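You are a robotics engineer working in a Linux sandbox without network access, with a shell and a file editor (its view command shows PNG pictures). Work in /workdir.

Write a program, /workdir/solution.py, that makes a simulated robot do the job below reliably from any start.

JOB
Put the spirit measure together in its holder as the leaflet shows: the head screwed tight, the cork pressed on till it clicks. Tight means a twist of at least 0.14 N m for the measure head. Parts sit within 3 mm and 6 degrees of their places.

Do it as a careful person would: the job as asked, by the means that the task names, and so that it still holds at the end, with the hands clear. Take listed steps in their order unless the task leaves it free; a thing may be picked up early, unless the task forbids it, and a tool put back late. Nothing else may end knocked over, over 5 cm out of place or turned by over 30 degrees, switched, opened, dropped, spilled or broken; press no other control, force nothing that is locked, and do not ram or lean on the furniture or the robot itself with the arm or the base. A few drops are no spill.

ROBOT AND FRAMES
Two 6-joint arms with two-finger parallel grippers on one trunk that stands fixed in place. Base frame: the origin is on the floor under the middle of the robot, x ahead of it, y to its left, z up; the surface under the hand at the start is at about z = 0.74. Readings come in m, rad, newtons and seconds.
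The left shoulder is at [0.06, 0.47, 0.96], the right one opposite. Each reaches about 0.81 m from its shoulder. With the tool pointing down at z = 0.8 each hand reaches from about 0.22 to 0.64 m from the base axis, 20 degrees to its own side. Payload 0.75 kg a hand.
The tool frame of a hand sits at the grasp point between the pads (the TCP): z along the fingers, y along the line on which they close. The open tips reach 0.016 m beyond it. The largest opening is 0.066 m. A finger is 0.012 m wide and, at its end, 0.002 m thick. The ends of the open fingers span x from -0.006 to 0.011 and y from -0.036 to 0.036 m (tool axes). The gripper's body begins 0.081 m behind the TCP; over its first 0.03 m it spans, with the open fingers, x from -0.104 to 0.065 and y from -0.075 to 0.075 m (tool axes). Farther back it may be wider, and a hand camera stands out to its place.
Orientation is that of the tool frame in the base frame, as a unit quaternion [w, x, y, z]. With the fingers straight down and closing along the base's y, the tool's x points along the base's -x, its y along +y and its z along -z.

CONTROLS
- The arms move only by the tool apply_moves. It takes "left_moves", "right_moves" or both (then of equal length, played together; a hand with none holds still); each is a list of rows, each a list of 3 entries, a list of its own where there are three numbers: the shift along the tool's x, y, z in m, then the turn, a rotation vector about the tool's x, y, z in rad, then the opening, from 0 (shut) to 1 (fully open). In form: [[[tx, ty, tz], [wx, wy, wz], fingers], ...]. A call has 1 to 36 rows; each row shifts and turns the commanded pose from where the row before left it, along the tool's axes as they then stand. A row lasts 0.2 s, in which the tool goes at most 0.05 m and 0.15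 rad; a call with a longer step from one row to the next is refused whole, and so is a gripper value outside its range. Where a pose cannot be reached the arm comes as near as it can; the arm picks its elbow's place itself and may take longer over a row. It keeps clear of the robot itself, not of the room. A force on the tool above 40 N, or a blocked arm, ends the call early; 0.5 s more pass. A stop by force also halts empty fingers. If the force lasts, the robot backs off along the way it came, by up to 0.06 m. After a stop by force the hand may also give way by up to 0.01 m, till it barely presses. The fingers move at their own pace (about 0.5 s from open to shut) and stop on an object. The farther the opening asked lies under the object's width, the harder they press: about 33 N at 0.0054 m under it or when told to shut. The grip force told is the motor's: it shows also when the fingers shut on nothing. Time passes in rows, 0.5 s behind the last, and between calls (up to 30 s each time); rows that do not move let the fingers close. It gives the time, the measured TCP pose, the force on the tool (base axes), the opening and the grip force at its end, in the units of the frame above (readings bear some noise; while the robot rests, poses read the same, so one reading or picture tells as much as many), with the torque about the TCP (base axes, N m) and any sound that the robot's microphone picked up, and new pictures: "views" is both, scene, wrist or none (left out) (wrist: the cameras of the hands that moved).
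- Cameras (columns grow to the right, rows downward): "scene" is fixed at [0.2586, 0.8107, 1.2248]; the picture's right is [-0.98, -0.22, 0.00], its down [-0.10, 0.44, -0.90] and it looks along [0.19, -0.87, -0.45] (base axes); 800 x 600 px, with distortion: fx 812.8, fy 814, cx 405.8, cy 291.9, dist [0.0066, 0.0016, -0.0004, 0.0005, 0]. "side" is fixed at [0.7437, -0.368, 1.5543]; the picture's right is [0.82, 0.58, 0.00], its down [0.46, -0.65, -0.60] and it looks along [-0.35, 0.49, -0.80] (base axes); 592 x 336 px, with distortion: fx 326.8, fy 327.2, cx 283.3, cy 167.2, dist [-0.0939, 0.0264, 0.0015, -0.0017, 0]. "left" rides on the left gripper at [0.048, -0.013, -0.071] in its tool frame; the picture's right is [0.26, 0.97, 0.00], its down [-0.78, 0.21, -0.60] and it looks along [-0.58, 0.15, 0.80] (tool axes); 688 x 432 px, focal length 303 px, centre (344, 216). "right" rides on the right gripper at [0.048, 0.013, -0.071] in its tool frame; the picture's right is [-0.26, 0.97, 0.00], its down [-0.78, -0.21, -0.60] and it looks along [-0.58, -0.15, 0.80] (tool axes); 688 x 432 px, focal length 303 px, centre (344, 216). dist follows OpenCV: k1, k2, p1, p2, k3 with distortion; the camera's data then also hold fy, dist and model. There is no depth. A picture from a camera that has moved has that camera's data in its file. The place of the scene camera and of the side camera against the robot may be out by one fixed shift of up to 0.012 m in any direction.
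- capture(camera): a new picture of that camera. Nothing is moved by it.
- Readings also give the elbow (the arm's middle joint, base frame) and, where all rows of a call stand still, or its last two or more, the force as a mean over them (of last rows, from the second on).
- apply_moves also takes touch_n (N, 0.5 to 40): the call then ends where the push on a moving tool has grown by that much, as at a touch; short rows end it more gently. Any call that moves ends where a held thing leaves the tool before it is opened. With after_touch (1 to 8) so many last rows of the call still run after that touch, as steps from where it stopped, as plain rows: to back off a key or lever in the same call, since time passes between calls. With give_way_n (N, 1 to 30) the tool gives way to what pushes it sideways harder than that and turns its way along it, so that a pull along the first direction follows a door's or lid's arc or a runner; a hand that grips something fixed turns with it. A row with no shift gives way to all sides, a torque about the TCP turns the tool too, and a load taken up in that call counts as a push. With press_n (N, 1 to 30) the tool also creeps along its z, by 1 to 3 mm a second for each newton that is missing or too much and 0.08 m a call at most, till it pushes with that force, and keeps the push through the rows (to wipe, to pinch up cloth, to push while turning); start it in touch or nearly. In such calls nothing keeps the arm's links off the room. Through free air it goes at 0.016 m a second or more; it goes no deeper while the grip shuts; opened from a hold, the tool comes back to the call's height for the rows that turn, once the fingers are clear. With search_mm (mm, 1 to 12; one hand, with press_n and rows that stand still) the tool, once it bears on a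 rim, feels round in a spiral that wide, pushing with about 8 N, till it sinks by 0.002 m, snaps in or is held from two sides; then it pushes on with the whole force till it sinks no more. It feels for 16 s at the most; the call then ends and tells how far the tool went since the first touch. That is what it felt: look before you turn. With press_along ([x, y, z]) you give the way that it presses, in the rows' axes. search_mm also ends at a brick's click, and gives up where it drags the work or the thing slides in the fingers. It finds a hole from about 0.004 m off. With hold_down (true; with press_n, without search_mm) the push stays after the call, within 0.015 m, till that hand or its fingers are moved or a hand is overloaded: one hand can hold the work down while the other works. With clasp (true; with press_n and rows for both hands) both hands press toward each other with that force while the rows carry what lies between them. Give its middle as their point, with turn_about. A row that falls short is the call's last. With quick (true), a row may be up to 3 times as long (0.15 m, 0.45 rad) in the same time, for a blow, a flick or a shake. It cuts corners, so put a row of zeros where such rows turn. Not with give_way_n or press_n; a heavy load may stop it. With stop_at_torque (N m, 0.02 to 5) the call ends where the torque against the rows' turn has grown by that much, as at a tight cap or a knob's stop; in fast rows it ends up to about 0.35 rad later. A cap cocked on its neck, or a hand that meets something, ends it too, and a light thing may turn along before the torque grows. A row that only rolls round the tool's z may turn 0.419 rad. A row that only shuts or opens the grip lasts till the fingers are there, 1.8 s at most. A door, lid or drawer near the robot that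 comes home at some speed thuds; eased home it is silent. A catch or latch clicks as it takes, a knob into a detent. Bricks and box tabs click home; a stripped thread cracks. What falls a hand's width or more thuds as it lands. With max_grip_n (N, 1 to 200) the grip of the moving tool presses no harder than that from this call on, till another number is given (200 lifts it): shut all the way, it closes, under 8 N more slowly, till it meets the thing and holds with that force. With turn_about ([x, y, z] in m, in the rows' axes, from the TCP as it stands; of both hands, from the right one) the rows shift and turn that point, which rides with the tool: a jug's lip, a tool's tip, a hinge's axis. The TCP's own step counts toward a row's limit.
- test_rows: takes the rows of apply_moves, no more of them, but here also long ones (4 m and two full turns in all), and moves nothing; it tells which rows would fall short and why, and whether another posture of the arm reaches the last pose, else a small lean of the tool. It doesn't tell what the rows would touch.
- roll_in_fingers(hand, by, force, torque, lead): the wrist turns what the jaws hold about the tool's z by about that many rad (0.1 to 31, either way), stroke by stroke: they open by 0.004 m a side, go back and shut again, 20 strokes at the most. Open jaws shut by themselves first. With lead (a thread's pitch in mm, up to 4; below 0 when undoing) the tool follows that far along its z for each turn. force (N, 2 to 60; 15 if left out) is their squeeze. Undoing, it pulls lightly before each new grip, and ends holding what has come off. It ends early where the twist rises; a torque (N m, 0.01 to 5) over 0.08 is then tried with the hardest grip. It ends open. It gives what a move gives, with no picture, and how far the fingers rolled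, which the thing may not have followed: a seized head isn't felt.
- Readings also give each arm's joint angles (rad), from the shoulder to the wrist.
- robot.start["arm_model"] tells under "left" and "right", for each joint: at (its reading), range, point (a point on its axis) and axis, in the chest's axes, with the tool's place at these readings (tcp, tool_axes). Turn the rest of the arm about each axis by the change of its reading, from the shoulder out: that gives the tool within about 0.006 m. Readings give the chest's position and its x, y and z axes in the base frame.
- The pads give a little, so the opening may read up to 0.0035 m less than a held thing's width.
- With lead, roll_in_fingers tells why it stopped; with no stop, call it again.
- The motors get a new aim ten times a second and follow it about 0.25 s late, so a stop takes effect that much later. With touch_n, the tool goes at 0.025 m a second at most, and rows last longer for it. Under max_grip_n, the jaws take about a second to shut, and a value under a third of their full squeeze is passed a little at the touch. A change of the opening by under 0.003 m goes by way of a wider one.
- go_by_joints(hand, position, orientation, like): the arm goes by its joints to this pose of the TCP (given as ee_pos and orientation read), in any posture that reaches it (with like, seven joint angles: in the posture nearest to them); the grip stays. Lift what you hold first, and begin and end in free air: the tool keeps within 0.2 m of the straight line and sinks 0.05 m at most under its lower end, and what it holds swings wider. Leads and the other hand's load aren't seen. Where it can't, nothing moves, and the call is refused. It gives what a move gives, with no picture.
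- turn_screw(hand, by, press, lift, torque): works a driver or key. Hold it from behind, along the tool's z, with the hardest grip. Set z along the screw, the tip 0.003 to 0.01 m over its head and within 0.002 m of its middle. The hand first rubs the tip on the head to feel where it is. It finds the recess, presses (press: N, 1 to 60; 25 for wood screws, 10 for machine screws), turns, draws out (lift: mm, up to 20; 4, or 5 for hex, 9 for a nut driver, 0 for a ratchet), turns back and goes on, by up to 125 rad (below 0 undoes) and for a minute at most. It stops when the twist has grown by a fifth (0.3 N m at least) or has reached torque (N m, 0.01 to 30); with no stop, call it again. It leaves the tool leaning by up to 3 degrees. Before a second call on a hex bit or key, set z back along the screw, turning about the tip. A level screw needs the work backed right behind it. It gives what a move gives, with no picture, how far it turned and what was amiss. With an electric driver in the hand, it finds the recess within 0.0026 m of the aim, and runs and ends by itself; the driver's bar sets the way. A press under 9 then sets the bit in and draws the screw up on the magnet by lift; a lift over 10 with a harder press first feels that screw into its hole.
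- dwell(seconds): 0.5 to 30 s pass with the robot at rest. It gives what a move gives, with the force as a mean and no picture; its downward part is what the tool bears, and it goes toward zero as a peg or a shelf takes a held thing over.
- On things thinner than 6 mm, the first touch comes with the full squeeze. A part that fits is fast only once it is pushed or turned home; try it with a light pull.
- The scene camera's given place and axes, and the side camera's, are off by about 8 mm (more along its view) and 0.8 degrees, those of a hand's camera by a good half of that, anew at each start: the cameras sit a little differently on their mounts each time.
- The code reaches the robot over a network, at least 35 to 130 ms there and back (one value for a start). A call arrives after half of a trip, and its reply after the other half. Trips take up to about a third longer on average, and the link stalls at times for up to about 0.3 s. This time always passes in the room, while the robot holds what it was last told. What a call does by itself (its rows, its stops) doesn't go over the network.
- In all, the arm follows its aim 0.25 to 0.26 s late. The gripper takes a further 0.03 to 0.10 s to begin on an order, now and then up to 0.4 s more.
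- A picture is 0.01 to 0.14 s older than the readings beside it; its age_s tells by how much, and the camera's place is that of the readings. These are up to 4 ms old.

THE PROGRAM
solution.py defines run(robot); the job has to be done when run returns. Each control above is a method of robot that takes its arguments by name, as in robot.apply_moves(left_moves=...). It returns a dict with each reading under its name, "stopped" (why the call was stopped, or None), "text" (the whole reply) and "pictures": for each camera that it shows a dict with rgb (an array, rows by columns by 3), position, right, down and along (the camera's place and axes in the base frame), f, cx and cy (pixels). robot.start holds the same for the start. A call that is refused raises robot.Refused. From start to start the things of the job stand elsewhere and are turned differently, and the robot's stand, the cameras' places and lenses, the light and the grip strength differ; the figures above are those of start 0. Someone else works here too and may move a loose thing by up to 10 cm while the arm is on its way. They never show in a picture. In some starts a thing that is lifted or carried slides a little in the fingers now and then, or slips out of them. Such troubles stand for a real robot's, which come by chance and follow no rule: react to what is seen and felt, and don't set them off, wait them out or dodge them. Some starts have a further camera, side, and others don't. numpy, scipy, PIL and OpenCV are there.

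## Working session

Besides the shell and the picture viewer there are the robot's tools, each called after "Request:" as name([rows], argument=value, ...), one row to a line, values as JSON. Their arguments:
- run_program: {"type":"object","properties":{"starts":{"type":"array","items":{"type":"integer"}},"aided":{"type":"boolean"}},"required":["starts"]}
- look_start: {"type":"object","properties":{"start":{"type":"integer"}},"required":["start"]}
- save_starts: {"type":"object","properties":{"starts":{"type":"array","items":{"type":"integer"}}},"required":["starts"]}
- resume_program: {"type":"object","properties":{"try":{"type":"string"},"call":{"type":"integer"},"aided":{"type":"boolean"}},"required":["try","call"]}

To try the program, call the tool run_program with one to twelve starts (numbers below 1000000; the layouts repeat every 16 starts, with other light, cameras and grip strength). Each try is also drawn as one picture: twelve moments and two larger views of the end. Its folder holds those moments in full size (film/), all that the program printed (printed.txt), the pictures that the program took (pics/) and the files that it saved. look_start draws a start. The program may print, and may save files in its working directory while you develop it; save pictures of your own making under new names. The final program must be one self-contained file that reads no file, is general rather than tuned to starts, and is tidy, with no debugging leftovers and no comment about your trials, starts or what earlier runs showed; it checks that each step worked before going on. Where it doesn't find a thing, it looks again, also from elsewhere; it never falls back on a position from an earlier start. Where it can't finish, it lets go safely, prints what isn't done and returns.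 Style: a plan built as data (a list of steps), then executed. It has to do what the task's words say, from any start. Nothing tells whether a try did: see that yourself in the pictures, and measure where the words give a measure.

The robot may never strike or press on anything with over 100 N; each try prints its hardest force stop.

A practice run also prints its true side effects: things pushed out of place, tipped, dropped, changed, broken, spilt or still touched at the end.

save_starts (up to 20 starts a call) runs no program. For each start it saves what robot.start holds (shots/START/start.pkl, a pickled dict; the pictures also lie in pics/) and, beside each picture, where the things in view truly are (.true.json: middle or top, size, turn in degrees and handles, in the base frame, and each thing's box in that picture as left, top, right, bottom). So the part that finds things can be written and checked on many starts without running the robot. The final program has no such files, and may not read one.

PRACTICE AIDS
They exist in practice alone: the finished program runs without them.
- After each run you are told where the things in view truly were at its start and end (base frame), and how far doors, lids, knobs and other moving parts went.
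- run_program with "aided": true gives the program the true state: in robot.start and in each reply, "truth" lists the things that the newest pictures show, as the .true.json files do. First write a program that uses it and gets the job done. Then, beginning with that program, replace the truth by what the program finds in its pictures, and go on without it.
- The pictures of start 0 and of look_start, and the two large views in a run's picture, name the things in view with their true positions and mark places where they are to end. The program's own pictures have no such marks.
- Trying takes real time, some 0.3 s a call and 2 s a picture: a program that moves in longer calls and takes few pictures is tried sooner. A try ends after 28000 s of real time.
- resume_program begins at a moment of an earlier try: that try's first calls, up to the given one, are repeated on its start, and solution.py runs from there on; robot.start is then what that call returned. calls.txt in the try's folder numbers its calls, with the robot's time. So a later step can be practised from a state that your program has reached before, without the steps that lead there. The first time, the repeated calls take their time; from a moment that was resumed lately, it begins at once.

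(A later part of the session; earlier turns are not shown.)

```bash
cd /workdir; cat src/87_fasten* src/95_job* src/40_shapes*; cat dev/hooks.py dev/tail2.py
```

```text
# ---------------------------------------------------------------- screwing and pressing

THREAD = 0.004
FREE_TURN = 13.5
TIGHT = 0.3
STROKE_STEP = 0.02
RUN_UP = 8


def steer(arm, goal, gain):
    """The commanded pose, corrected toward a pose of the tool in all but its height."""
    turn = rotation_vector(goal[:3, :3] @ arm.tool[:3, :3].T)
    return shifted(turned(arm.aim, gain * turn), gain * (goal - arm.tool)[:3, 3] * (1, 1, 0))


def clicked(arm):
    """Whether the last thing heard was a part snapping on, rather than popping off."""
    return max(arm.heard.rfind("snap"), arm.heard.rfind("click")) > arm.heard.rfind("pop")


def press_home(cell, arm):
    """Press the held part straight down, ever harder, until it clicks."""
    goal = arm.tool
    start = arm.force  #D
    for count in range(16):
        if clicked(arm) or not arm.send([arm.pushing(steer(arm, goal, 0.6), arm.held[:3, 3], -UP * 1.3)], free=False):
            break
        log("  press", count, np.round((arm.tool - goal)[:3, 3] * 1e3, 1), round(height_of(cell, arm, CORK) * 1e3, 1), arm.force - start, notes(arm.reply))  #D


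def press_on(cell, part):
    """Put a part on and press it, over again until it has clicked and stays."""
    def attempt():
        arm = bring(cell, part)
        if arm is None:
            return False
        if arm.load:
            press_home(cell, arm)
        seated = let_go(cell, arm, part)
        log("CLICKED", arm.heard)  #D
        return seated and clicked(arm)

    for arm in cell.arms:
        arm.heard = ""
    persist(cell, attempt, f"the {part.name} does not click")
    cell.built.append(part.name)


def stroke_plan(cell, part):
    """The arm and the tool's poses for the longest clockwise stroke round the seated part, in that part's frame."""
    best, place = (-np.inf, None, None), cell.places[part.name]
    for arm in cell.arms:
        for tilt in TILTS[:5]:
            costs = np.array([strain(cell, arm, part, place @ grasp_of(part, heading, tilt), 0.01, cell.built) for heading in HEADINGS])
            for first, count in lattice(np.arange(36), np.arange(4, 12)).astype(int):
                worth = 0.2 * count - costs[(first - np.arange(count + 1)) % 36].max() - tilt
                if worth > best[0]:
                    headings = HEADINGS[first] - np.arange(0, count * HEADINGS[1], STROKE_STEP)
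                    best = worth, arm, [grasp_of(part, heading, tilt) for heading in headings]
    if best[1] is None:
        raise Trouble(f"the {part.name} cannot be turned")
    return best[1:]


class Wrench:
    """A hand that turns a seated part in strokes; `total` is how far it has turned it."""

    def __init__(self, cell, part):
        self.arm, grasps = stroke_plan(cell, part)
        self.part, self.total, self.offset, self.at = part, 0.0, np.zeros(3), 0
        arm = self.arm
        log("SCREW", arm.side, len(grasps), "tilt", round(np.arccos(-grasps[0][2, 2]), 2), "t", arm.reply["time"])  #D
        cell.park(arm.partner)
        cell.travel(arm, arm.joints_for(backed(cell.places[part.name] @ grasps[0], BACK_OFF)), OPENING)
        arm.follow([arm.joints_for(backed(cell.places[part.name] @ grasps[0], back)) for back in (0.056, 0.042, 0.03)])
        seat = cell.places[part.name]
        sight_up(cell, arm, part.name)
        tools = [cell.places[part.name] @ grasp for grasp in grasps]
        cell.places[part.name], self.centre = seat, apply(tools[0], pad_point(part))
        arm.grip(OPENING)
        if not arm.creep(self.centre, pad_point(part), tools[0][:3, 2], 2 * MM):
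            raise Trouble(f"the hand does not get round the {part.name}")
        path = np.array([arm.joints_for(tool) for tool in tools])
        leads = BACKLASH * np.tanh(np.gradient(path, axis=0) / (0.05 * STROKE_STEP))
        self.ahead, self.back = ([forward(q) for q in path + DROOP + sign * leads] for sign in (1, -1))

    def play(self, aims, **options):
        return self.arm.send([shifted(aim, self.offset) for aim in aims], free=False, **options)

    def miss(self):
        sunk = THREAD * min(1, self.total / 17)
        return self.centre - UP * sunk - apply(self.arm.tool, pad_point(self.part))

    def twist(self):
        return self.arm.reply[self.arm.side + "_moment"][2]

    def regrip(self):
        """Open, go back to where a stroke begins, with a run-up that takes up the joints' friction, and shut."""
        self.arm.release(OPENING)
        self.play(self.back[self.at::-6] + self.back[:1] + self.ahead[:RUN_UP + 1:RUN_UP // 2])
        for k in range(8):
            if norm(self.miss()) < 1.3 * MM:
                break
            self.offset += 0.7 * self.miss()
            self.play([self.ahead[RUN_UP]])
        self.at = RUN_UP
        self.arm.send([self.arm.aim], jaws=0, free=False)
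        log("  regrip", k, "offset", np.round(self.offset * 1e3, 1), "miss", np.round(self.miss() * 1e3, 1), "w", self.arm.width, "m", self.twist())  #D

    def turn(self, steps, **options):
        """Go on through some steps of the stroke, bearing down a little. False if that was stopped."""
        before = self.arm.tool
        free = self.play([shifted(self.ahead[step], -UP * min(0.005, 0.0003 * (step - RUN_UP))) for step in steps], **options)
        turn = -rotation_vector(self.arm.tool[:3, :3] @ before[:3, :3].T)[2]
        self.total += turn
        self.at = steps[-1] if free else int(np.clip(self.at + turn / STROKE_STEP, 0, steps[-1]))
        log("  turn %.3f %.2f" % (turn, self.total), "m", self.arm.reply[self.arm.side + "_moment"], "f", self.arm.force, "w", self.arm.width, "miss", np.round(self.miss() * 1e3, 1), "lead", (self.arm.lead * 1e3).round(), notes(self.arm.reply))  #D
        return free

    def stroke(self, brisk):
        """Turn briskly by so much at most, and then by small steps that feel the twist. True once it is tight."""
        self.regrip()
        if abs(self.arm.width - self.part.width * MM) > 0.003:
            raise Trouble(f"the hand gets no grip on the {self.part.name}")
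        end = min(len(self.ahead), RUN_UP + int(brisk / STROKE_STEP))
        steps = [step for step in [RUN_UP + 1, RUN_UP + 3, *range(RUN_UP + 6, len(self.ahead), 4)] if step < end]
        if steps and not self.turn(steps, stop_at_torque=0.35):
            return self.stroke(0)
        while self.at + 3 < len(self.ahead) and brisk < len(self.ahead) * STROKE_STEP:
            if not self.turn(range(self.at + 1, self.at + 4)) or norm(self.miss()[:2]) > 0.005:
                break
            if self.twist() > TIGHT:
                self.turn([self.at] * 3)
                if self.twist() > TIGHT:
                    return True
        return False


def screw_tight(cell, part):
    """Turn the seated part clockwise, stroke by stroke, until it is tight, and see that it has gone down its thread."""
    wrench, seat = Wrench(cell, part), seat_of(cell, part)
    tight = any(wrench.stroke(FREE_TURN - wrench.total) for _ in range(30) if wrench.total < 2 * FREE_TURN)
    withdraw(wrench.arm, part)
    watch(cell, wrench.arm, part.name, seat)
    frame = measure_seated(cell, part)
    log("SCREWED", tight, wrench.total, None if frame is None else np.round((frame - seat)[:3, 3] * 1e3, 1))  #D
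    if not tight or frame is None or (seat - frame)[2, 3] < THREAD / 2:
        raise Trouble(f"the {part.name} does not screw down tight")
    cell.places[part.name] = shifted(seat, -UP * THREAD)
# ---------------------------------------------------------------- the job

BODY = Part("body", 78, 4, 17.1, 200, "holder", 8, 0, 11, 14, 4)
SPRING = Part("spring", 16.5, 11, 10.5, 20, "body", 46, 40, 48, 48, 20)
PLUNGER = Part("plunger", 38, 9, 10.6, 200, "body", 55, 14, 27, 39, 5)
SEAL = Part("seal", 2.5, 12.5, 40.5, 3, "body", 46, 30, 48, 55, 38)
CHAMBER = Part("chamber", 26, 6, 40.5, 20, "body", 50.5, -0.5, 5, 50, 3.5)
HEAD = Part("head", 15, 6, 49.8, 200, "body", 85, 0, 9, 16, 4.5)
CORK = Part("cork", 13, 10, 23, 200, "head", 26, 3, 25, 25, 3)
PARTS = {part.name: part for part in (BODY, SPRING, PLUNGER, SEAL, CHAMBER, HEAD, CORK)}

PLAN = [
    ("find the holder and the parts", survey),
    ("clear the holder", clear_holder),
    ("stand the body in the holder", fit_part, BODY),
    ("drop the spring in", fit_part, SPRING),
    ("put the plunger in", fit_part, PLUNGER),
    ("lay the seal in", fit_part, SEAL),
    ("put the chamber on", fit_part, CHAMBER),
    ("put the head on", fit_part, HEAD),
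    ("screw the head tight", screw_tight, HEAD),
    ("press the cork on", press_on, CORK),
]


def leave(cell):
    """Put down what a hand still holds, and take both hands clear."""
    for arm in cell.arms:
        try:
            if arm.load:
                if over_holder(cell, arm.tool @ arm.held):
                    lift_to(cell, arm, PARTS[arm.load], PARTS[arm.load].clear * MM + HOVER)
                put_down(cell, arm)
            elif arm.jaws == 0:
                withdraw(arm, HEAD)
            cell.park(arm)
        except Exception as trouble:
            log(traceback.format_exc())  #D
            print(f"The {arm.side} hand stays where it is: {trouble}.")


def run(robot):
    cell = Cell(robot)
    cell = begin(robot)  #D
    for number, (_, action, *arguments) in enumerate(PLAN):
        if checkpoint(cell, number): continue  #D
        try:
            action(cell, *arguments)
        except Exception as trouble:
            log(traceback.format_exc())  #D
            print(f"Stopped: {trouble}. Not done: {'; '.join(step[0] for step in PLAN[number:])}.")
            break
    else:
        print("The measure is put together.")
        checkpoint(cell, len(PLAN)); probe(cell)  #D
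    leave(cell)
    print("t", cell.arms[0].reply["time"], "cpu", round(time.process_time()))  #D
# ---------------------------------------------------------------- what things look like

def rectangle(a, b, z):
    corners = [(-a, -b, z), (a, -b, z), (a, b, z), (-a, b, z)]
    return list(zip(corners, corners[1:] + corners[:1]))


def block_lines(a, b, bottom, top):
    return rectangle(a, b, bottom) + rectangle(a, b, top) + [(p, p[:2] + (top,)) for p, _ in rectangle(a, b, bottom)]


def walls(a, b, bottom, top):
    return [(p, q, p[:2] + (top,)) for p, q in rectangle(a, b, bottom)]


def lid(a, b, z):
    return [((-a, -b, z), (a, -b, z), (-a, b, z))]


def coil(radius, bottom, top, turns):
    """Points along a spring's wire, which has a flat turn at each end."""
    t = np.arange(-0.9, turns + 0.9, 1 / 64)
    return np.c_[radius * np.cos(2 * np.pi * t), radius * np.sin(2 * np.pi * t), np.interp(t, [0, turns], [bottom, top])]


def finger_edges(sign):
    lines = [((7.5, 0, 17.1), (-0.5, 0, 17.1)), ((-2.1, 0.1, 15.1), (-26, 6.8, -50)), ((8.6, 2.6, 16), (14.3, 15, -12.5))]
    return Shape(lines=np.multiply(lines, [1, sign, 1]))


FINGER_EDGES = {sign: finger_edges(sign) for sign in (-1, 1)}
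FINGER_SECTIONS = [(17, -1.5, 8.5, 0, 2.2), (2, -7, 11.5, 1.5, 8.7), (-14, -13, 15, 3, 15.7), (-30, -19, 19, 4.5, 23),
                   (-41, -23, 27, 5.5, 29), (-54, -28, 29, 7, 33), (-70, -32, 22, 9, 35)]
HAND_BOXES = [((-33, 23), (-75, 75), (-101, -69)), ((-108, -30), (-23, 23), (-142, -102)),
              ((-36, 30), (-28, 28), (-215, -101))]

SHAPES = {
    "holder": Shape(
        lines=rectangle(28.7, 53.7, 7.6) + block_lines(14.5, 37.5, 8, 20) + rectangle(9.5, 32.5, 18) + rectangle(9.5, 32.5, 8),
        faces=lid(28.7, 53.7, 7.6) + walls(14.5, 37.5, 8, 20) + walls(11.5, 34.5, 8, 20) + walls(9.5, 32.5, 8, 18),
        solids=[(29, 54, 0, 9), (14.5, 37.5, 0, 20)]),
    "board": Shape(
        lines=rectangle(99.7, 34.7, 7.7), faces=lid(99.7, 34.7, 7.7), solids=[(100, 35, 0, 8), (72, 8, 0, 21)]),
    "leaflet": Shape(
        lines=[((0, -210, 0), (0, 210, 0)), ((193, -210, 265), (193, 210, 265)),
               ((0, -210, 0), (193, -210, 265)), ((0, 210, 0), (193, 210, 265))],
        faces=[((0, -210, 0), (0, 210, 0), (193, -210, 265))]),
    "body": Shape(
        profile=[(5.8, 10), (5.8, 24), (24, 40), (24, 55), (22.5, 55), (21.7, 46), (9, 46), (9, 93.6), (7.6, 93.6), (7, 46)],
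        rings=[(24.1, 40.2), (24, 55), (22.5, 55.2), (9, 93.6), (7.6, 93.7)], sides=[(24.1, 40, 24.1, 55), (9, 56, 9, 93.6)],
        lines=block_lines(9, 32, 0, 10), faces=lid(9, 32, 10) + walls(9, 32, 0, 10),
        solids=[(9, 32, 0, 10), (24, 26, 56), (9, 0, 94)]),
    "spring": Shape(
        rings=[(5.6, 0.3), (5.6, 21.7)], sides=[(5.5, 0, 5.5, 22)], solids=[(5.8, 0, 22)]),
    "coil": Shape(wires=[coil(5.1, 0.6, 21.4, 5.5)]),
    "plunger": Shape(
        profile=[(0, 0), (2.6, 0), (2.6, 12), (5.8, 14), (5.8, 45), (5.1, 45.6), (0, 45.6)],
        rings=[(2.5, 0.1), (5.8, 14), (5.1, 45.6)], sides=[(2.7, 0, 2.7, 12), (5.85, 14, 5.85, 45)],
        solids=[(2.6, 0, 13), (5.8, 13, 46)]),
    "seal": Shape(
        profile=[(9.7, 0.4), (20.5, 0.4), (20.6, 4.6), (9.7, 4.5), (9.7, 0.4)],
        rings=[(20.5, 0.4), (20.7, 4.8), (9.7, 4.5), (9.7, 0.4)], sides=[(20.6, 0.4, 20.6, 4.8)], solids=[(21, 0, 5)]),
    "chamber": Shape(
        rings=[(21, 0.2), (21, 35.8), (17.8, 35.8)], sides=[(21, 0, 21, 36)], solids=[(21, 0, 36)]),
    "head": Shape(
        profile=[(0, 0.7), (25, 0.7), (25.3, 6), (25.3, 21), (25, 23.5), (23, 25.6), (6.6, 25.6), (6.6, 49.5), (5.2, 51), (0, 51)],
        rings=[(25, 0.7), (25, 23.5), (23.1, 25.6), (6.7, 49.5), (5.2, 51)], sides=[(25.4, 6, 25.4, 21), (6.7, 26, 6.7, 49.5)],
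        solids=[(25.5, 0, 26), (6.5, 0, 51)]),
    "cork": Shape(
        profile=[(6.9, 0), (12.3, 0), (12.3, 9), (9.8, 24), (6.9, 24), (6.9, 0)],
        rings=[(12.3, 0.1), (9.8, 24), (6.9, 24)], sides=[(12.3, 0, 12.3, 9), (12.3, 9, 9.8, 24)], solids=[(12.5, 0, 24)]),
}

# Where a thing's colour shows (radius, height), its brightness, warmth and greenness as logarithms, and their spread.
TINTS = {
    "board": ((26, 8), (5.35, 0.07, 0), (0.4, 0.2, 0.1)),
    "spring": ((2, 11), (4.5, -0.05, 0), (0.6, 0.18, 0.1)),
    "plunger": ((2, 30), (4.2, 0.65, 0.27), (0.8, 0.35, 0.12)),
    "seal": ((15.5, 4), (4.4, 1.2, -0.48), (0.7, 0.4, 0.2)),
    "chamber": ((10, 18), (4.65, -0.25, 0), (0.7, 0.35, 0.15)),
    "head": ((14, 14), (3.4, 0, -0.03), (0.6, 0.25, 0.15)),
    "cork": ((8, 9), (4.4, 0.6, 0.05), (0.6, 0.25, 0.1)),
}
RADIUS = {"body": 0.02, "spring": 0.006, "plunger": 0.006, "seal": 0.021, "chamber": 0.021, "head": 0.025, "cork": 0.012}
HEIGHT = {name: max(solid[-1] for solid in SHAPES[name].solids) for name in RADIUS}
PEG_SPACING, PEG_HEIGHT = 0.061, 0.018


def hand_hulls(side, jaws):
    """The hand as convex pieces, each given by eight corners in the tool's frame."""
    rims = [lattice(section[1:3], np.add(section[3:], jaws / MM / 2), section[:1]) for section in FINGER_SECTIONS]
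    fingers = [np.vstack(pair) * [1, sign, 1] for sign in (-1, 1) for pair in zip(rims, rims[1:])]
    camera = ((38, 66), (-29, -1) if side == "left" else (1, 29), (-98, -67))
    boxes = [np.vstack([lattice(x, y, [end]) for end in z]) for x, y, z in HAND_BOXES + [camera]]
    return np.array(fingers + boxes) * MM


def fill(hull, spacing):
    """Points on the surface of a convex piece."""
    cube = hull.reshape(2, 2, 2, 3)
    lengths = [np.linalg.norm(np.diff(cube, axis=k), axis=-1).max() for k in range(3)]
    steps = lattice(*[np.linspace(0, 1, int(length / spacing) + 2) for length in lengths])
    steps = steps[(steps % 1 == 0).any(1)]
    a, b, c = np.stack([1 - steps, steps], -1).transpose(1, 0, 2)
    return np.einsum("ni,nj,nk,ijkd->nd", a, b, c, cube)


@functools.lru_cache(maxsize=None)
def hand_cloud(side, jaws_mm):
    hulls = hand_hulls(side, jaws_mm * MM)
    return np.vstack([fill(hull, 0.024 if hull[:, 2].max() < -0.1 else 0.013) for hull in hulls])


def limb_hulls(arm, q):
    """The upper arm and the forearm as convex pieces in the room."""
    elbow, wrist, _ = links(q + arm.errors[:6])
    sideways, hulls = about_z(q[0] + arm.errors[0])[:, 1], []
    for a, b in ((0 * elbow, elbow), (elbow, wrist)):
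        rim = lattice([-0.035, 0.035], [-0.04, 0.04]) @ np.array([np.cross(sideways, unit(b - a)), sideways])
        ends = [rim + a + (b - a) * k / 6 for k in range(7)]
        hulls += [np.vstack(pair) for pair in zip(ends, ends[1:])]
    return apply(shifted(twist(arm.errors[6:12]), arm.shoulder), np.array(hulls))
# ---- dev hooks (text is appended to the program)
import sys,time,os,pickle,traceback; sys.path.insert(0,'/workdir/dev')
import rec,snap
np.set_printoptions(precision=4,suppress=True,linewidth=250)
_LOG=[None]; _K=[0]
def notes(r): return [l[:150] for l in r['text'].split('\n') if l and not l.startswith(('left_','right_','chest','time','truth')) and 'joints allow' not in l]
def log(*a,**k):
    if _LOG[0] is None: _LOG[0]=open('log.txt','w')
    print(*a,file=_LOG[0],flush=True,**k)
def keep(tag,cell,**kw):
    if tag in('overlay','anchors'): return
    _K[0]+=1; os.makedirs('keep',exist_ok=True)
    snap.dump(dict(kw,cell=cell,n=getattr(cell.robot,'n',0),time=cell.arms[0].reply['time']),f"keep/{_K[0]:03d}_{tag}_{kw.get('name','')}.pkl")
def begin(robot,source=None):
    """a fresh cell, or the checkpoint of an earlier try"""
    t=robot.start['time']; robot=rec.Recorder(robot)
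    variant()
    if t<1: return Cell(robot)
    D=snap.checkpoint(t,robot.start,globals()); cell=D['cell']; cell.robot=robot
    for a in cell.arms: a.robot=robot; a.heard=''; a.read(robot.start)
    _FIRST[0]=D['step']; return cell
_FIRST=[0]
def checkpoint(cell,step):
    if step<=_FIRST[0]: return step<_FIRST[0]
    cell.arms[0].read(cell.robot.dwell(seconds=0.5)); cell.arms[1].read(cell.arms[0].reply); r=cell.arms[0].reply
    keep('check',cell,name=str(step),step=step); log('CHECK step',step,'call',cell.robot.n,'t',r['time'],'cpu',round(time.process_time()))

def audit(cell,name,frame,r):
    T={t['name'].split()[-1]:t for t in r.get('truth') or [] if isinstance(t,dict)} if not isinstance(r.get('truth'),dict) else {t['name'].split()[-1]:t for t in r['truth']['things']}
    if name in T:
        t=T[name]; e=(middle(name,frame)-t['centre'])*1e3; b=(middle('body',cell.places['body'])-T['body']['centre'])*1e3 if 'body' in T and 'body' in cell.built else 0*e
        log('   TRUE',name,t['centre'],t['yaw'],t['tilt'],'err',e.round(1),'body err',b.round(1),T.get('body',{}).get('tilt'))
def variant(): pass
def probe(cell):
    """tighten further in small steps, to see the twist that was reached and the margin"""
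    if not os.path.exists('/workdir/dev/PROBE'): return
    w=Wrench(cell,HEAD); w.arm.heard=''; w.regrip(); log('PROBE')
    for k in range(40):
        if w.at+2>=len(w.ahead): break
        ok=w.turn([w.at+1] if k<16 else [w.at+1,w.at+2])
        if k%6==0: audit(cell,'head',cell.places['head'],cell.robot.capture(camera=w.arm.side))
        if not ok or w.arm.width<.047 or norm(w.miss()[:2])>.005 or 'crack' in w.arm.heard: break
    withdraw(w.arm,HEAD)
```

```bash
cd /workdir; cat src/70_calibrate*; for d in runs/02[0-4]_*; do echo "$(basename $d): $(grep -E '^search' $d/log.txt | awk '{printf "%s %.2f ",substr($2,1,4),$3}')"; done; grep land runs/027*/log.txt | sed 's/.*rot//' | head -20
```

```text
# ---------------------------------------------------------------- calibration on the holder

ERROR_SIGMA = np.array([0.015, 0.015, 0.015, 0.04, 0.04, 0.04] + [0.005] * 3 + [0.008, 0.012, 0.006] + [0.005] * 3 + [0.01] * 3)
VIEW_NOISE = np.array([0.2 * MM] * 3 + [0.002] * 3)
VIEWS_PER_ARM = 6


def holder_guesses(pictures):
    """Where the holder may be, the likeliest place first."""
    tiles = [standing(*spot) for spot in lattice(np.arange(0.3, 0.7, 0.08), span(0.4, 0.08), np.arange(12) * np.pi / 12)]
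    found = []
    for picture in pictures:
        for frame in peaks(sweep("holder", tiles, 0.04, 0.004, [picture], 2.0), 4, 0.03):
            frame, _, tally = refine("holder", frame, [picture], [0.01] * 3 + [0.02, 0.02, 0.2], [5, 4, 3, 2])
            found.append((share(tally), standing(*frame[:2, 3], bearing(frame[:3, 0]))))
    return peaks(found, 5, 0.04)


def see_holder(picture, guess, reach):
    """The holder's pose in a hand camera's frame and its covariance, or None if it doesn't show."""
    turns = [guess @ pose(about_z(turn)) for turn in span(3 * reach, 0.06)]
    frames = [shifted(turned, UP * height) for turned in turns for height in span(reach / 3, 0.006)]
    best = None
    for frame in peaks(sweep("holder", frames, reach, 0.002, [picture], 2.5), 3, 0.002):
        frame, information, tally = refine("holder", frame, [picture], [0.02] * 3 + [0.1] * 3, [6, 5, 4, 3, 2, 2])
        if best is None or share(tally) > best[0]:
            best = share(tally), inverse(picture.pose) @ frame, np.linalg.inv(information) + np.diag(VIEW_NOISE ** 2)
    return best[1:] if best[0] > 0.5 else None


def see_fingers(arm, pictures):
    """How the camera sits on the hand, from the open fingers in its pictures, and the covariance of that."""
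    def sights(x):
        return [Sight(picture, FINGER_EDGES[sign], inverse(arm.mount @ twist(x)) @ pose(None, (0, sign * OPENING / 2, 0)))
                for picture in pictures for sign in (-1, 1)]

    shifts = lattice(span(0.013, 0.0008), span(0.013, 0.0008), span(0.014, 0.002))
    scores = 0
    for sight in sights(np.zeros(6)):
        scores = scores + sight.trace(10).match(shifts, 2.5)[0]
    starts = peaks([(scores[k], pose(None, -shifts[k])) for k in np.argsort(-scores)[:200]], 3, 0.003)
    fits = [fit(sights, ERROR_SIGMA[12:], [6, 4, 3, 2, 2], np.r_[start[:3, 3], 0, 0, 0]) for start in starts]
    x, information, _ = max(fits, key=lambda result: share(result[2]))
    return x, np.linalg.inv(information) * len(pictures)


def mismatch(camera, place, seen):
    off = inverse(camera @ seen) @ place
    return np.r_[off[:3, 3], rotation_vector(off[:3, :3])]


def whitener(covariance):
    return np.linalg.inv(np.linalg.cholesky(covariance))


class Calibration:
    """The errors of both arms, and the places of the things, that best explain all views of them."""

    def __init__(self, cell):
        self.cell, self.views, self.fingers = cell, [], {}
        self.information = np.diag(1 / np.tile(ERROR_SIGMA, 2) ** 2)

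    def columns(self, arm):
        first = 18 * self.cell.arms.index(arm)
        return slice(first, first + 18)

    def places(self, x):
        names = dict.fromkeys(view[1] for view in self.views)
        return {name: pose(about_z(turn) @ self.cell.places[name][:3, :3], self.cell.places[name][:3, 3] + (dx, dy, 0))
                for name, (dx, dy, turn) in zip(names, x[36:].reshape(-1, 3))}

    def residuals(self, x):
        places, rows = self.places(x), [x[:36] / np.tile(ERROR_SIGMA, 2), x[36:]]
        for arm, (mount, covariance) in self.fingers.items():
            rows.append(whitener(covariance) @ (x[self.columns(arm)][12:] - mount))
        cameras = {p: p.arm.camera_at(p.q, x[self.columns(p.arm)]) for p in {view[0] for view in self.views}}
        for picture, name, seen, weight in self.views:
            off = weight @ mismatch(cameras[picture], places[name], seen)
            rows.append(off * np.sqrt(np.log1p(off @ off / 16) / (off @ off / 16 + 1e-12)))
        return np.concatenate(rows)

    def solve(self):
        x = np.r_[self.cell.arms[0].errors, self.cell.arms[1].errors, np.zeros(3 * len({view[1] for view in self.views}))]
        result = least_squares(self.residuals, x, x_scale=0.01, max_nfev=12, ftol=1e-3)
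        self.information = result.jac.T @ result.jac
        for arm in self.cell.arms:
            arm.errors = result.x[self.columns(arm)]
        self.cell.places.update(self.places(result.x))

    def add_landmark(self, name, pictures):
        """Take in the views of a thing that stands on the table; its turn counts for nothing, its size for little."""
        for picture, frame, information, score in judge(name, self.cell.places[name], pictures, self.cell.places):
            if score > 0.4:
                eye = inverse(frame) @ picture.pose[:, 3]
                covariance = np.eye(6)
                covariance[:3, :3] = np.linalg.inv(information)[:3, :3] + np.outer(eye[:3], eye[:3]) * 0.02 ** 2
                covariance[:3, :3] += np.eye(3) * (0.4 * MM) ** 2
                self.views.append((picture, name, inverse(picture.pose) @ frame, whitener(covariance)))

    def next_view(self, arm, plain):
        """The viewpoint that tells the most; a plain one has the holder in the middle of the picture."""
        holder = self.cell.places["holder"]
        doubt = np.linalg.inv(self.information)[self.columns(arm), self.columns(arm)]

        def gain(q):
            seen = inverse(arm.camera_at(q)) @ holder
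            slopes = slopes_of(lambda errors: mismatch(arm.camera_at(q, errors), holder, seen), arm.errors)
            slopes = slopes / VIEW_NOISE[:, None] / (seen[2, 3] / 0.2) ** 2
            return np.linalg.slogdet(np.eye(6) + slopes @ doubt @ slopes.T)[1] - 0.7 * np.abs(q - arm.q).max()

        options = self.cell.viewpoints(arm, holder[:3, 3], (0.19, 0.32), 300, (0, 0.7), 0.1 if plain else 0.4)
        q = max(options, key=gain, default=None)
        if q is None:
            raise Trouble(f"the {arm.side} hand cannot look at the holder")
        return q

    def views_of(self, arm):
        return [view[0] for view in self.views if view[0].arm is arm]

    def add_view(self, arm):
        first = not self.views_of(arm)
        self.cell.travel(arm, self.next_view(arm, first))
        picture = self.cell.picture(arm.side)
        seen = see_holder(picture, self.cell.places["holder"], 0.05 if first else 0.02)
        if seen:
            self.views.append((picture, "holder", seen[0], whitener(seen[1])))
            self.fingers[arm] = see_fingers(arm, [view.masked(robot=False) for view in self.views_of(arm)[-4:]])
            self.solve()
            picture.update()
        return bool(seen)

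    def run(self):
        """Find the holder, and look at it from all round with both hands."""
        cell = self.cell
        for arm in cell.arms:
            arm.grip(OPENING)
        fixed = [cell.picture(name, shot) for name, shot in cell.robot.start["pictures"].items() if name not in SIDES]
        for guess in holder_guesses(fixed):
            cell.places["holder"] = guess
            arm = cell.arms[int(guess[1, 3] < 0)]
            cell.park(arm.partner)
            if any(self.add_view(arm) for _ in range(2)):
                break
        else:
            raise Trouble("the holder is not to be seen")
        for arm in (arm, arm.partner):
            cell.park(arm.partner)
            for _ in range(3 * VIEWS_PER_ARM):
                if len(self.views_of(arm)) < VIEWS_PER_ARM:
                    self.add_view(arm)
            if len(self.views_of(arm)) < VIEWS_PER_ARM:
                raise Trouble(f"the {arm.side} camera does not make out the holder")
020_start0: leaf 0.72 boar 0.84 seal 0.67 cork 0.64 head 0.62 plun 0.51 cham 0.61 body 0.64 spri 0.51 
020_start10: leaf 0.74 boar 0.70 seal 0.71 cork 0.72 head 0.61 plun 0.59 cham 0.65 body 0.56 spri 0.46 
020_start2: leaf 0.71 boar 0.87 seal 0.65 cork 0.67 head 0.58 plun 0.58 cham 0.66 body 0.50 spri 0.47 
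020_start5: leaf 0.62 boar 0.83 seal 0.54 cork 0.70 head 0.53 plun 0.55 cham 0.53 body 0.52 spri 0.39 
021_start16: leaf 0.69 boar 0.66 seal 0.60 cork 0.67 head 0.53 plun 0.56 cham 0.55 body 0.54 spri 0.45 
021_start18: leaf 0.62 boar 0.76 seal 0.72 cork 0.72 head 0.59 plun 0.59 cham 0.57 body 0.53 spri 0.50 
021_start19: leaf 0.68 boar 0.69 seal 0.52 cork 0.70 head 0.54 plun 0.58 cham 0.60 body 0.54 spri 0.46 
021_start21: leaf 0.70 boar 0.83 seal 0.47 cork 0.62 head 0.49 plun 0.54 cham 0.57 body 0.56 spri 0.43 
021_start23: leaf 0.79 boar 0.73 seal 0.51 cork 0.66 head 0.55 plun 0.42 cham 0.64 body 0.51 spri 0.41 
021_start26: leaf 0.69 boar 0.59 seal 0.41 cork 0.71 head 0.57 plun 0.52 cham 0.63 body 0.50 spri 0.45 
022_start32: leaf 0.77 boar 0.83 seal 0.61 cork 0.68 head 0.52 plun 0.52 cham 0.57 body 0.53 spri 0.42 
022_start34: leaf 0.71 boar 0.78 seal 0.57 cork 0.70 head 0.59 plun 0.59 cham 0.60 body 0.56 spri 0.48 
022_start35: leaf 0.56 boar 0.80 seal 0.62 cork 0.70 head 0.62 plun 0.63 cham 0.64 body 0.58 spri 0.46 
022_start36: leaf 0.73 boar 0.85 seal 0.58 cork 0.73 head 0.55 plun 0.50 cham 0.67 body 0.52 spri 0.48 
022_start39: leaf 0.78 boar 0.68 seal 0.70 cork 0.71 head 0.63 plun 0.67 cham 0.70 body 0.58 spri 0.50 
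022_start40: leaf 0.72 boar 0.78 seal 0.57 cork 0.72 head 0.59 plun 0.56 cham 0.64 body 0.53 spri 0.34 
022_start42: leaf 0.71 boar 0.80 seal 0.63 cork 0.73 head 0.57 plun 0.52 cham 0.61 body 0.58 spri 0.41 
022_start44: leaf 0.73 boar 0.80 seal 0.60 cork 0.68 head 0.60 plun 0.50 cham 0.64 body 0.58 spri 0.45 
023_start9: 
024_start17: leaf 0.67 boar 0.66 seal 0.54 cork 0.70 head 0.54 plun 0.59 cham 0.65 body 0.56 spri 0.48 
024_start20: leaf 0.70 boar 0.85 seal 0.54 cork 0.72 head 0.52 plun 0.47 cham 0.63 body 0.47 spri 0.44 
024_start22: leaf 0.72 boar 0.67 seal 0.61 cork 0.68 head 0.55 plun 0.46 cham 0.63 body 0.55 spri 0.43 
024_start24: leaf 0.73 boar 0.62 seal 0.53 cork 0.70 head 0.63 plun 0.54 cham 0.60 body 0.59 spri 0.38 
024_start25: leaf 0.64 boar 0.55 seal 0.64 cork 0.67 head 0.50 plun 0.54 cham 0.61 body 0.56 spri 0.44 
024_start27: leaf 0.67 boar 0.69 seal 0.59 cork 0.64 head 0.61 plun 0.59 cham 0.63 body 0.57 spri 0.39 
024_start29: leaf 0.69 boar 0.62 seal 0.58 cork 0.62 head 0.55 plun 0.47 cham 0.56 body 0.53 spri 0.34 
024_start30: leaf 0.68 boar 0.58 seal 0.55 cork 0.49 head 0.67 plun 0.40 cham 0.51 body 0.52 spri 0.41 
024_start31: leaf 0.74 boar 0.58 seal 0.57 cork 0.65 head 0.65 plun 0.63 cham 0.68 body 0.63 spri 0.44 
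024_start37: leaf 0.64 boar 0.86 seal 0.59 cork 0.58 head 0.57 plun 0.51 cham 0.58 body 0.52 spri 0.21 
 [  4.0  -0.8   0.8]
 [  1.7   1.1  -1.2]
 [  4.5  -2.6   3.0]
 [  6.1  -8.6  -8.7]
 [  5.2  -7.2  -6.2]
 [  6.0  -7.3  -1.5]
 [ -0.6   3.5  -5.0]
 [ -2.9   3.2 -10.2]
 [ -2.3   7.3  -6.4]
 [ -2.2  -1.1   2.2]
 [  1.1  -0.3   1.1]
 [  0.1  -0.6   4.3]
 [  2.6 -10.7  -5.9]
 [  4.1 -11.4  -2.5]
 [  4.8 -10.1   0.2]
 [  0.5 -10.7  10.2]
 [  0.8 -10.5   4.4]grep: runs/023_start9/log.txt: No such file or directory
```

```bash
cd /workdir; sed -n 1,110p src/30_vision.py; cat dev/sp2.py; grep -E '^  (turn|regrip)' runs/024_start22/log.txt | tail -14 | cut -c1-150;  grep -E '^  (turn|regrip)' runs/024_start30/log.txt | tail -6 | cut -c1-150
```

```text
# ---------------------------------------------------------------- pictures and outlines

WIRE_RADIUS = 0.6 * MM


def camera_pose(shot):
    left, _, right = np.linalg.svd(np.array([shot["right"], shot["down"], shot["along"]]).T)
    return pose(left @ right, shot["position"])


def sample(image, pixels, outside=0.0):
    """The image's values at an array of (column, row) places."""
    count = pixels.size // 2
    places = np.zeros((count // 256 + 1, 256, 2), np.float32)
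    places.reshape(-1, 2)[:count] = np.clip(pixels.reshape(-1, 2), -99, 9999)
    values = cv2.remap(image, places, None, cv2.INTER_LINEAR, borderValue=(outside,) * 4)
    return values.reshape((-1,) + image.shape[2:])[:count].reshape(pixels.shape[:-1] + image.shape[2:])


def lattice(*axes):
    return np.stack(np.meshgrid(*axes, indexing="ij"), -1).reshape(-1, len(axes)).astype(float)


def span(reach, step):
    return np.arange(-round(reach / step), round(reach / step) + 1) * step


class Picture:
    """A picture, its camera's pose, and how near the robot itself comes at each pixel."""

    def __init__(self, shot):
        self.focal = np.float32([shot["f"], shot.get("fy", shot["f"])])
        self.centre = np.float32([shot["cx"], shot["cy"]]) - 0.5
        rgb = np.ascontiguousarray(shot["rgb"])
        if "dist" in shot:
            lens = np.vstack([np.c_[np.diag(self.focal), self.centre], UP])
            rgb = cv2.undistort(rgb, lens, np.array(shot["dist"], float))
        self.image = cv2.GaussianBlur(rgb.astype(np.float32), (0, 0), 0.7)
        self.pose = camera_pose(shot)
        self.cover = np.full(rgb.shape[:2], 9.0, np.float32)
        self.arm, self.postures, self.maps = None, {}, {}

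    def pixels(self, seen):
        """Pixels of points given in the camera's frame."""
        return seen[..., :2] / np.maximum(seen[..., 2:], 0.005) * self.focal + self.centre

    def shows(self, seen):
        return (seen[..., 2] > 0.02) & (sample(self.cover, self.pixels(seen), -999.0) > seen[..., 2])

    def update(self):
        """Set the camera's pose, and what the robot hides, by the arms' present calibration."""
        if self.arm:
            self.pose = self.arm.camera_at(self.q)
        self.cover[:], self.maps = 9.0, {}
        for arm, (q, jaws) in self.postures.items():
            self.hide_behind(apply(arm.tool_at(q), hand_hulls(arm.side, jaws)))
            if arm is not self.arm:
                self.hide_behind(limb_hulls(arm, q))
        return self

    @property
    def q(self):
        return self.postures[self.arm][0]

    def moved(self, camera):
        """The same picture, taken to be from another pose of its camera."""
        other = copy.copy(self)
        other.pose = camera
        return other

    def masked(self, hulls=(), robot=True):
        """The same picture with more of it hidden, or with the robot in plain view."""
        other = copy.copy(self)
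        other.cover, other.maps = np.where(robot, self.cover, np.float32(9)), {}
        other.hide_behind(hulls)
        return other

    def hide_behind(self, hulls):
        for hull in hulls:
            seen = apply(inverse(self.pose), hull)
            if seen[:, 2].min() > 0.004:
                mask = np.zeros(self.cover.shape, np.uint8)
                corners = cv2.convexHull(np.clip(self.pixels(seen), -5000, 5000).astype(np.int32))
                cv2.fillConvexPoly(mask, corners, 1)
                cv2.polylines(mask, [corners], True, 1, 5)
                np.minimum(self.cover, seen[:, 2].min(), out=self.cover, where=mask > 0)

    def directions(self, blur):
        """At each pixel, the direction of the edges nearby as a doubled angle, and whether the robot leaves it free."""
        if blur not in self.maps:
            gx, gy = (cv2.Sobel(self.image, -1, *order, scale=1 / 8) for order in ((1, 0), (0, 1)))
            doubled = np.dstack([(gx * gx - gy * gy).sum(2), 2 * (gx * gy).sum(2)])
            strength, free = np.hypot(doubled[..., :1], doubled[..., 1:]), self.cover[..., None] > 8
            spread = cv2.GaussianBlur(free * np.dstack([doubled, strength]) / (strength + 40), (0, 0), blur)
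            self.maps = {blur: free * np.dstack([spread[..., :2] / (spread[..., 2:] + 0.25), free])}
        return self.maps[blur]

    def edges(self, pixels, normals, reach):
        """How far along its normal each pixel is from the likeliest edge, and how clear that edge is."""
        along = span(reach + 2, 0.5)
        sideways = normals[:, ::-1] * [1, -1]
        strips = sample(self.image, pixels[:, None, None] + along[:, None, None] * normals[:, None, None]
                        + np.array([-1.5, 0, 1.5])[:, None] * sideways[:, None, None])
        across = np.linalg.norm((strips[:, 3:] - strips[:, :-3]).mean(2), axis=2) / 1.5
        skew = np.linalg.norm(strips[:, 2:-2, 2] - strips[:, 2:-2, 0], axis=2) / 3
        middle, places = across[:, 1:-1], along[2:-3] + 0.25
        peak = (middle >= across[:, :-2]) & (middle > across[:, 2:]) & (middle > 2 * skew[:, 1:])
        clarity = peak * middle ** 2 / (middle ** 2 + 16)
        best, rows = (clarity * np.exp(-0.5 * (places / (0.6 * reach)) ** 2)).argmax(1), np.arange(len(pixels))
        a, b, c = (across[rows, best + k] for k in range(3))
from sp1 import *
import lib
def cands(name,rests,centres,pictures,places,K=12):
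    others={o:f for o,f in places.items() if o!=name}
    views=[p.masked(silhouettes(others)) for p in pictures]; step=0.0025
    found,shifts=[],lattice(span(0.05,step),span(0.05,step),[0])
    for centre in centres:
        shifts[:,2]=ground(others,name,shifts+(*centre,0)); free=shifts[shifts[:,2]==0]
        if len(free):
          for rest in rests:
            frame=standing(*centre)@rest; sc=scan(name,frame,free,views,2.0); found.append((sc.max(),shifted(frame,free[sc.argmax()])))
    out=[]
    for frame in peaks(found,K,0.02):
        s0,frame=max(sweep(name,[frame],0.008,0.002,views,2.0),key=lambda p:p[0]); v=judge(name,frame,pictures,others)
        out.append((s0,sum(x[3] for x in v)/(len(v)+.3),len(v),frame))
    return out
if __name__=='__main__':
  for d in sys.argv[1:]:
    c,P=load_survey(d); F=true_spring(d,c); n=len(P) if '37' not in d else 21; line=d[8:]
    for tag,Q in (('S',P[12:n]),('A',P[:n])):
        t=time.process_time(); R=cands('spring',[pose()],TILES,Q,c.places)
        tr=[i for i,r in enumerate(R) if norm((r[3]-F)[:2,3])<.012]; fa=[r for i,r in enumerate(R) if i not in tr]
        line+=f' | {tag} '+(f'rank {tr[0]} scan {R[tr[0]][0]:.2f} judge {R[tr[0]][1]:.2f} n{R[tr[0]][2]}' if tr else 'MISSED')+f' false {max(r[0] for r in fa):.2f} {max(r[1] for r in fa):.2f} {time.process_time()-t:.0f}s'
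    print(line,flush=True)
  turn 0.039 0.71 m [0.05, 0.27, 1.02] f [3.7 3.7 1.4] w 0.0487 miss [ 1.1 -3.2  1.8] lead [-2. -5. -5. -8.  5. 66.] []
  turn 0.034 0.74 m [0.24, -0.13, 1.06] f [-1.8 -2.5 -0.1] w 0.0487 miss [ 1.7 -2.8  1.6] lead [ -2.  -0.  -7. -11.   2.  74.] []
  turn 0.031 0.77 m [-0.13, 0.26, 1.09] f [3.4 2.6 1.2] w 0.0487 miss [ 1.8 -3.   1.6] lead [ -2.   4. -10. -12.   6.  84.] []
  turn 0.042 0.81 m [0.28, -0.02, 1.2] f [-3.2 -4.7 -0.4] w 0.0487 miss [ 2.6 -2.5  1.6] lead [ -5.   9. -14.  -3.   4.  75.] []
  turn 0.034 0.85 m [0.1, 0.15, 1.29] f [-3.1 -5.4  0.3] w 0.0487 miss [ 2.5 -2.6  1.4] lead [ -3.  11. -13. -12.   3.  88.] []
  turn 0.031 0.88 m [0.17, -0.09, 1.33] f [-3.8 -5.5  0.4] w 0.0487 miss [ 2.6 -2.6  1.4] lead [ -2.  13. -14. -16.   5. 100.] []
  turn 0.038 0.92 m [0.26, 0.01, 1.42] f [-4.7 -8.1 -0.7] w 0.049 miss [ 2.3 -3.1  1.2] lead [ -4.  14. -17.  -7.  11.  95.] []
  turn 0.060 0.98 m [0.11, -0.04, 0.96] f [-1.9 -5.1 -0.8] w 0.0493 miss [ 1.6 -3.3  0.9] lead [ -4.  14. -17.  -2.  14.  69.] []
  turn 0.043 1.02 m [0.21, -0.01, 1.01] f [-4.2 -5.9 -0.4] w 0.0496 miss [ 1.3 -3.3  0.9] lead [ -1.  15. -17. -10.  17.  72.] []
  turn 0.039 1.06 m [0.16, -0.08, 1.05] f [-2.4 -5.7  0.1] w 0.0496 miss [ 1.5 -3.6  0.8] lead [ -3.  15. -18.  -6.  18.  69.] []
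  turn 0.056 1.11 m [0.17, -0.13, 0.79] f [-2.3 -4.4  0.7] w 0.0496 miss [ 1.  -3.6  0.5] lead [ -3.  15. -17.  -3.  17.  50.] []
  turn 0.066 1.18 m [0.19, -0.07, 0.4] f [-5.1 -6.5 -0.1] w 0.049 miss [ 0.1 -2.6 -0.2] lead [  1.  14. -10. -13.   8.  32.] []
  turn 0.032 1.21 m [0.2, -0.12, 0.46] f [-4.9 -5.4  0.2] w 0.0487 miss [ 0.6 -2.7 -0.2] lead [  0.  17. -16. -10.  14.  36.] []
  turn 0.043 1.25 m [0.05, 0.03, 0.48] f [-3.9 -6.5  1.2] w 0.0484 miss [-0.3 -3.  -0.2] lead [ -0.  14. -12.  -5.  12.  30.] []
  turn 0.021 0.25 m [-0.18, 0.27, 0.88] f [1.4 1.1 0. ] w 0.0488 miss [ 1.3 -1.5 -1.9] lead [ -4.  -9. -11.  -1.  -1.  70.] []
  turn 0.027 0.28 m [-0.17, 0.38, 1.15] f [4.  4.5 0.1] w 0.0488 miss [ 1.4 -2.3 -1.8] lead [-6. -9. -8.  0. -1. 81.] []
  turn 0.031 0.31 m [-0.12, 0.34, 1.19] f [ 3.  3. -1.] w 0.0488 miss [ 1.4 -3.  -1.8] lead [ -7. -10.  -7.   1.  -1.  88.] []
  turn 0.060 0.37 m [-0.11, 0.38, 0.95] f [5.5 5.5 2.5] w 0.0493 miss [ 1.  -3.7 -1.9] lead [-8. -9. -7.  3.  3. 67.] []
  turn 0.043 0.41 m [-0.14, 0.39, 0.87] f [6.5 5.2 2.5] w 0.0495 miss [ 0.8 -4.6 -1.9] lead [-8. -8. -8.  0.  7. 64.] []
  turn 0.036 0.45 m [-0.01, 0.26, 0.9] f [ 3.5  4.2 -1.3] w 0.0495 miss [ 0.9 -5.  -2.1] lead [-9. -7. -8. -1.  8. 68.] []
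```

```bash
cd /workdir; for s in 17 20 22 24 25 30; do echo "== $s"; awk '/^SCREW /{f=1} /^SCREWED/{f=0} f' runs/024_start$s/log.txt | grep -E '^  (turn|regrip)' | tail -16 | awk '{if($1=="regrip")printf "| "; else {gsub(/[\[\],]/,""); printf "%s:%s ",$3,$7}}'; echo; done; grep -A22 '^PROBE' runs/024_start30/log.txt | grep turn | awk '{gsub(/[\[\],]/,""); printf "%s:%s ",$3,$7}'; echo; grep -A30 '^PROBE' runs/024_start22/log.txt | grep turn | awk '{gsub(/[\[\],]/,""); printf "%s:%s ",$3,$7}'
```

```text
== 17
0.39:0.32 0.41:0.57 0.46:0.7 0.49:0.75 0.52:0.76 0.57:0.65 0.60:0.85 0.64:0.91 0.68:0.78 0.72:0.65 0.79:0.32 0.83:0.25 0.87:0.31 0.90:0.34 0.94:0.48 0.97:0.56 
== 20
0.43:0.55 0.49:0.46 0.53:0.5 0.58:0.29 0.61:0.4 0.64:0.47 0.69:0.5 0.71:0.6 0.74:0.76 0.79:0.72 0.83:0.62 0.88:0.63 0.90:0.8 0.99:0.18 1.03:0.19 1.07:0.18 
== 22
0.64:0.79 0.67:0.91 0.71:1.02 0.74:1.06 0.77:1.09 0.81:1.2 0.85:1.29 0.88:1.33 0.92:1.42 0.98:0.96 1.02:1.01 1.06:1.05 1.11:0.79 1.18:0.4 1.21:0.46 1.25:0.48 
== 24
0.38:0.92 0.40:0.92 0.45:1.06 0.48:1.13 0.52:1.13 0.57:0.91 0.62:0.86 0.66:0.8 0.71:0.64 0.77:0.26 0.81:0.34 0.85:0.47 0.89:0.48 0.92:0.47 0.96:0.57 1.03:0.15 
== 25
0.66:0.32 0.69:0.43 0.72:0.62 0.75:0.77 0.80:0.57 0.85:0.48 0.88:0.5 0.93:0.31 0.99:0.16 1.03:0.19 1.06:0.2 1.10:0.27 1.14:0.39 1.17:0.43 1.23:0.08 1.28:0.08 
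== 30
0.08:0.56 0.11:0.54 0.13:0.47 0.15:0.41 0.17:0.41 0.20:0.24 0.22:0.34 0.22:0.53 0.23:0.73 0.23:0.9 0.25:0.88 0.28:1.15 0.31:1.19 0.37:0.95 0.41:0.87 0.45:0.9 
0.01:0.08 0.02:0.33 0.02:0.53 0.04:0.62 0.06:0.59 0.08:0.56 0.11:0.54 0.13:0.47 0.15:0.41 0.17:0.41 0.20:0.24 0.22:0.34 0.22:0.53 0.23:0.73 0.23:0.9 0.25:0.88 0.28:1.15 0.31:1.19 0.37:0.95 
0.01:0.07 0.02:0.36 0.03:0.42 0.05:0.47 0.07:0.48 0.09:0.52 0.11:0.53 0.12:0.56 0.15:0.62 0.17:0.71 0.18:0.72 0.20:0.78 0.22:0.8 0.23:0.83 0.25:0.84 0.27:0.87 0.31:0.88 0.35:0.85 0.40:0.74 0.44:0.69 0.49:0.54 0.53:0.38 0.58:0.32 0.62:0.41 0.64:0.79 
```

```bash
cd /workdir; for s in 17 20 22 24 25 30; do echo "== $s"; awk '/^SCREW /{f=1} /^SCREWED/{exit} f' runs/024_start$s/log.txt | grep -E '^  (turn|regrip)' | tail -22 | awk '{if($1=="regrip")printf "| "; else {gsub(/[\[\],]/,""); printf "%s:%s ",$3,$7}}'; echo; done; awk '/^SCREW /{f=1} /^SCREWED/{exit} f' runs/024_start30/log.txt | tail -8 | cut -c1-140
```

```text
== 17
19.50:0.07 19.56:0.1 19.62:0.08 19.68:0.08 19.74:0.1 19.80:0.07 19.86:0.04 19.92:0.03 19.98:0.05 20.04:0.01 20.10:0.02 20.16:0.04 20.22:0.08 20.28:0.08 20.34:0.1 20.40:0.14 20.46:0.21 20.51:0.28 20.57:0.32 20.57:0.24 20.62:0.39 20.63:0.35 
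== 20
19.75:0.02 19.81:0.01 19.87:0.03 19.93:0.03 19.99:0.08 20.05:0.05 20.12:0.03 20.17:0.07 20.23:0.04 20.29:0.1 20.35:0.04 20.41:0.09 20.47:0.08 20.53:0.15 20.59:0.17 20.64:0.21 | 20.68:0.26 20.74:0.33 20.74:0.25 20.79:0.4 20.79:0.37 
== 22
19.68:0.02 19.74:0.04 19.80:0.04 19.86:0.04 19.92:0.08 19.98:0.05 20.04:-0.01 20.10:0.06 20.15:0.12 20.22:0.09 20.28:0.05 20.34:0.08 20.40:0.11 20.45:0.12 20.51:0.2 20.57:0.2 20.62:0.28 | 20.66:0.34 20.66:0.28 20.72:0.42 20.72:0.35 
== 24
19.44:0.01 19.50:0.0 19.55:0.04 19.61:0.04 19.68:0.01 19.73:0.04 19.80:0.03 19.85:0.04 19.91:0.02 19.98:0.08 20.04:0.03 20.09:0.05 20.15:0.06 20.21:0.07 20.27:0.08 20.33:0.04 20.39:0.13 20.44:0.17 20.51:0.23 20.56:0.29 20.61:0.35 20.61:0.35 
== 25
19.74:0.03 19.80:0.04 19.86:0.03 19.92:0.04 19.98:0.04 20.04:0.06 20.10:0.06 20.16:0.03 20.21:0.07 20.27:0.1 20.33:0.12 20.39:0.14 20.45:0.16 20.51:0.19 20.56:0.27 20.62:0.36 20.62:0.28 | 20.66:0.34 20.66:0.28 20.71:0.42 20.72:0.37 
== 30
18.69:0.1 18.75:0.06 18.82:0.11 18.87:0.12 | 18.93:0.02 18.99:0.04 19.05:0.04 19.11:0.02 19.17:0.06 19.23:0.01 19.28:-0.02 19.35:0.04 19.41:0.01 19.47:0.05 19.52:0.02 19.59:0.07 19.65:0.04 19.70:0.03 19.76:0.07 19.78:0.67 19.78:0.7 
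  turn 0.059 19.65 m [-0.13, 0.11, 0.04] f [1.5 0.4 2. ] w 0.0495 miss [-1.4 -0.6 -1.2] lead [  6.  -2.  16. -12. -10.  33.] []
  turn 0.059 19.70 m [-0.19, 0.1, 0.03] f [1.5 0.8 2.5] w 0.0495 miss [-1.5 -0.4 -1.2] lead [  6.  -1.  16. -12. -11.  34.] []
  turn 0.057 19.76 m [-0.19, 0.1, 0.07] f [-1.5 -1.1  1.7] w 0.0495 miss [-1.7 -0.4 -1.3] lead [  6.  -1.  16. -11. -11.  37.] []
  turn 0.019 19.78 m [0.02, 0.05, 0.67] f [-3.7 -5.1  2.6] w 0.0495 miss [-1.2 -1.2 -1.1] lead [ 2.  0. 15. -4. -9. 71.] []
  turn -0.002 19.78 m [-0.01, 0.1, 0.7] f [-3.6 -3.6  2.5] w 0.0495 miss [-1.3 -1.3 -1. ] lead [ 1.  2. 13. -2. -6. 71.] []
  watch 25 [-0.04  0.22  0.04] own [-0.05 -0.03  0.14]
  anchors 0/4 100/116 65/110 56/78 | head 0.63 103/136 126/229 moved [-0.   0.2 -4.8] axis [ 0. -0.] size [ 1.1 -0.3]
   TRUE head [0.48, -0.12, 0.855] -148.0 0 err [-2.9  3.  -1.3] body err [-2.9  2.9  0. ] 0
```

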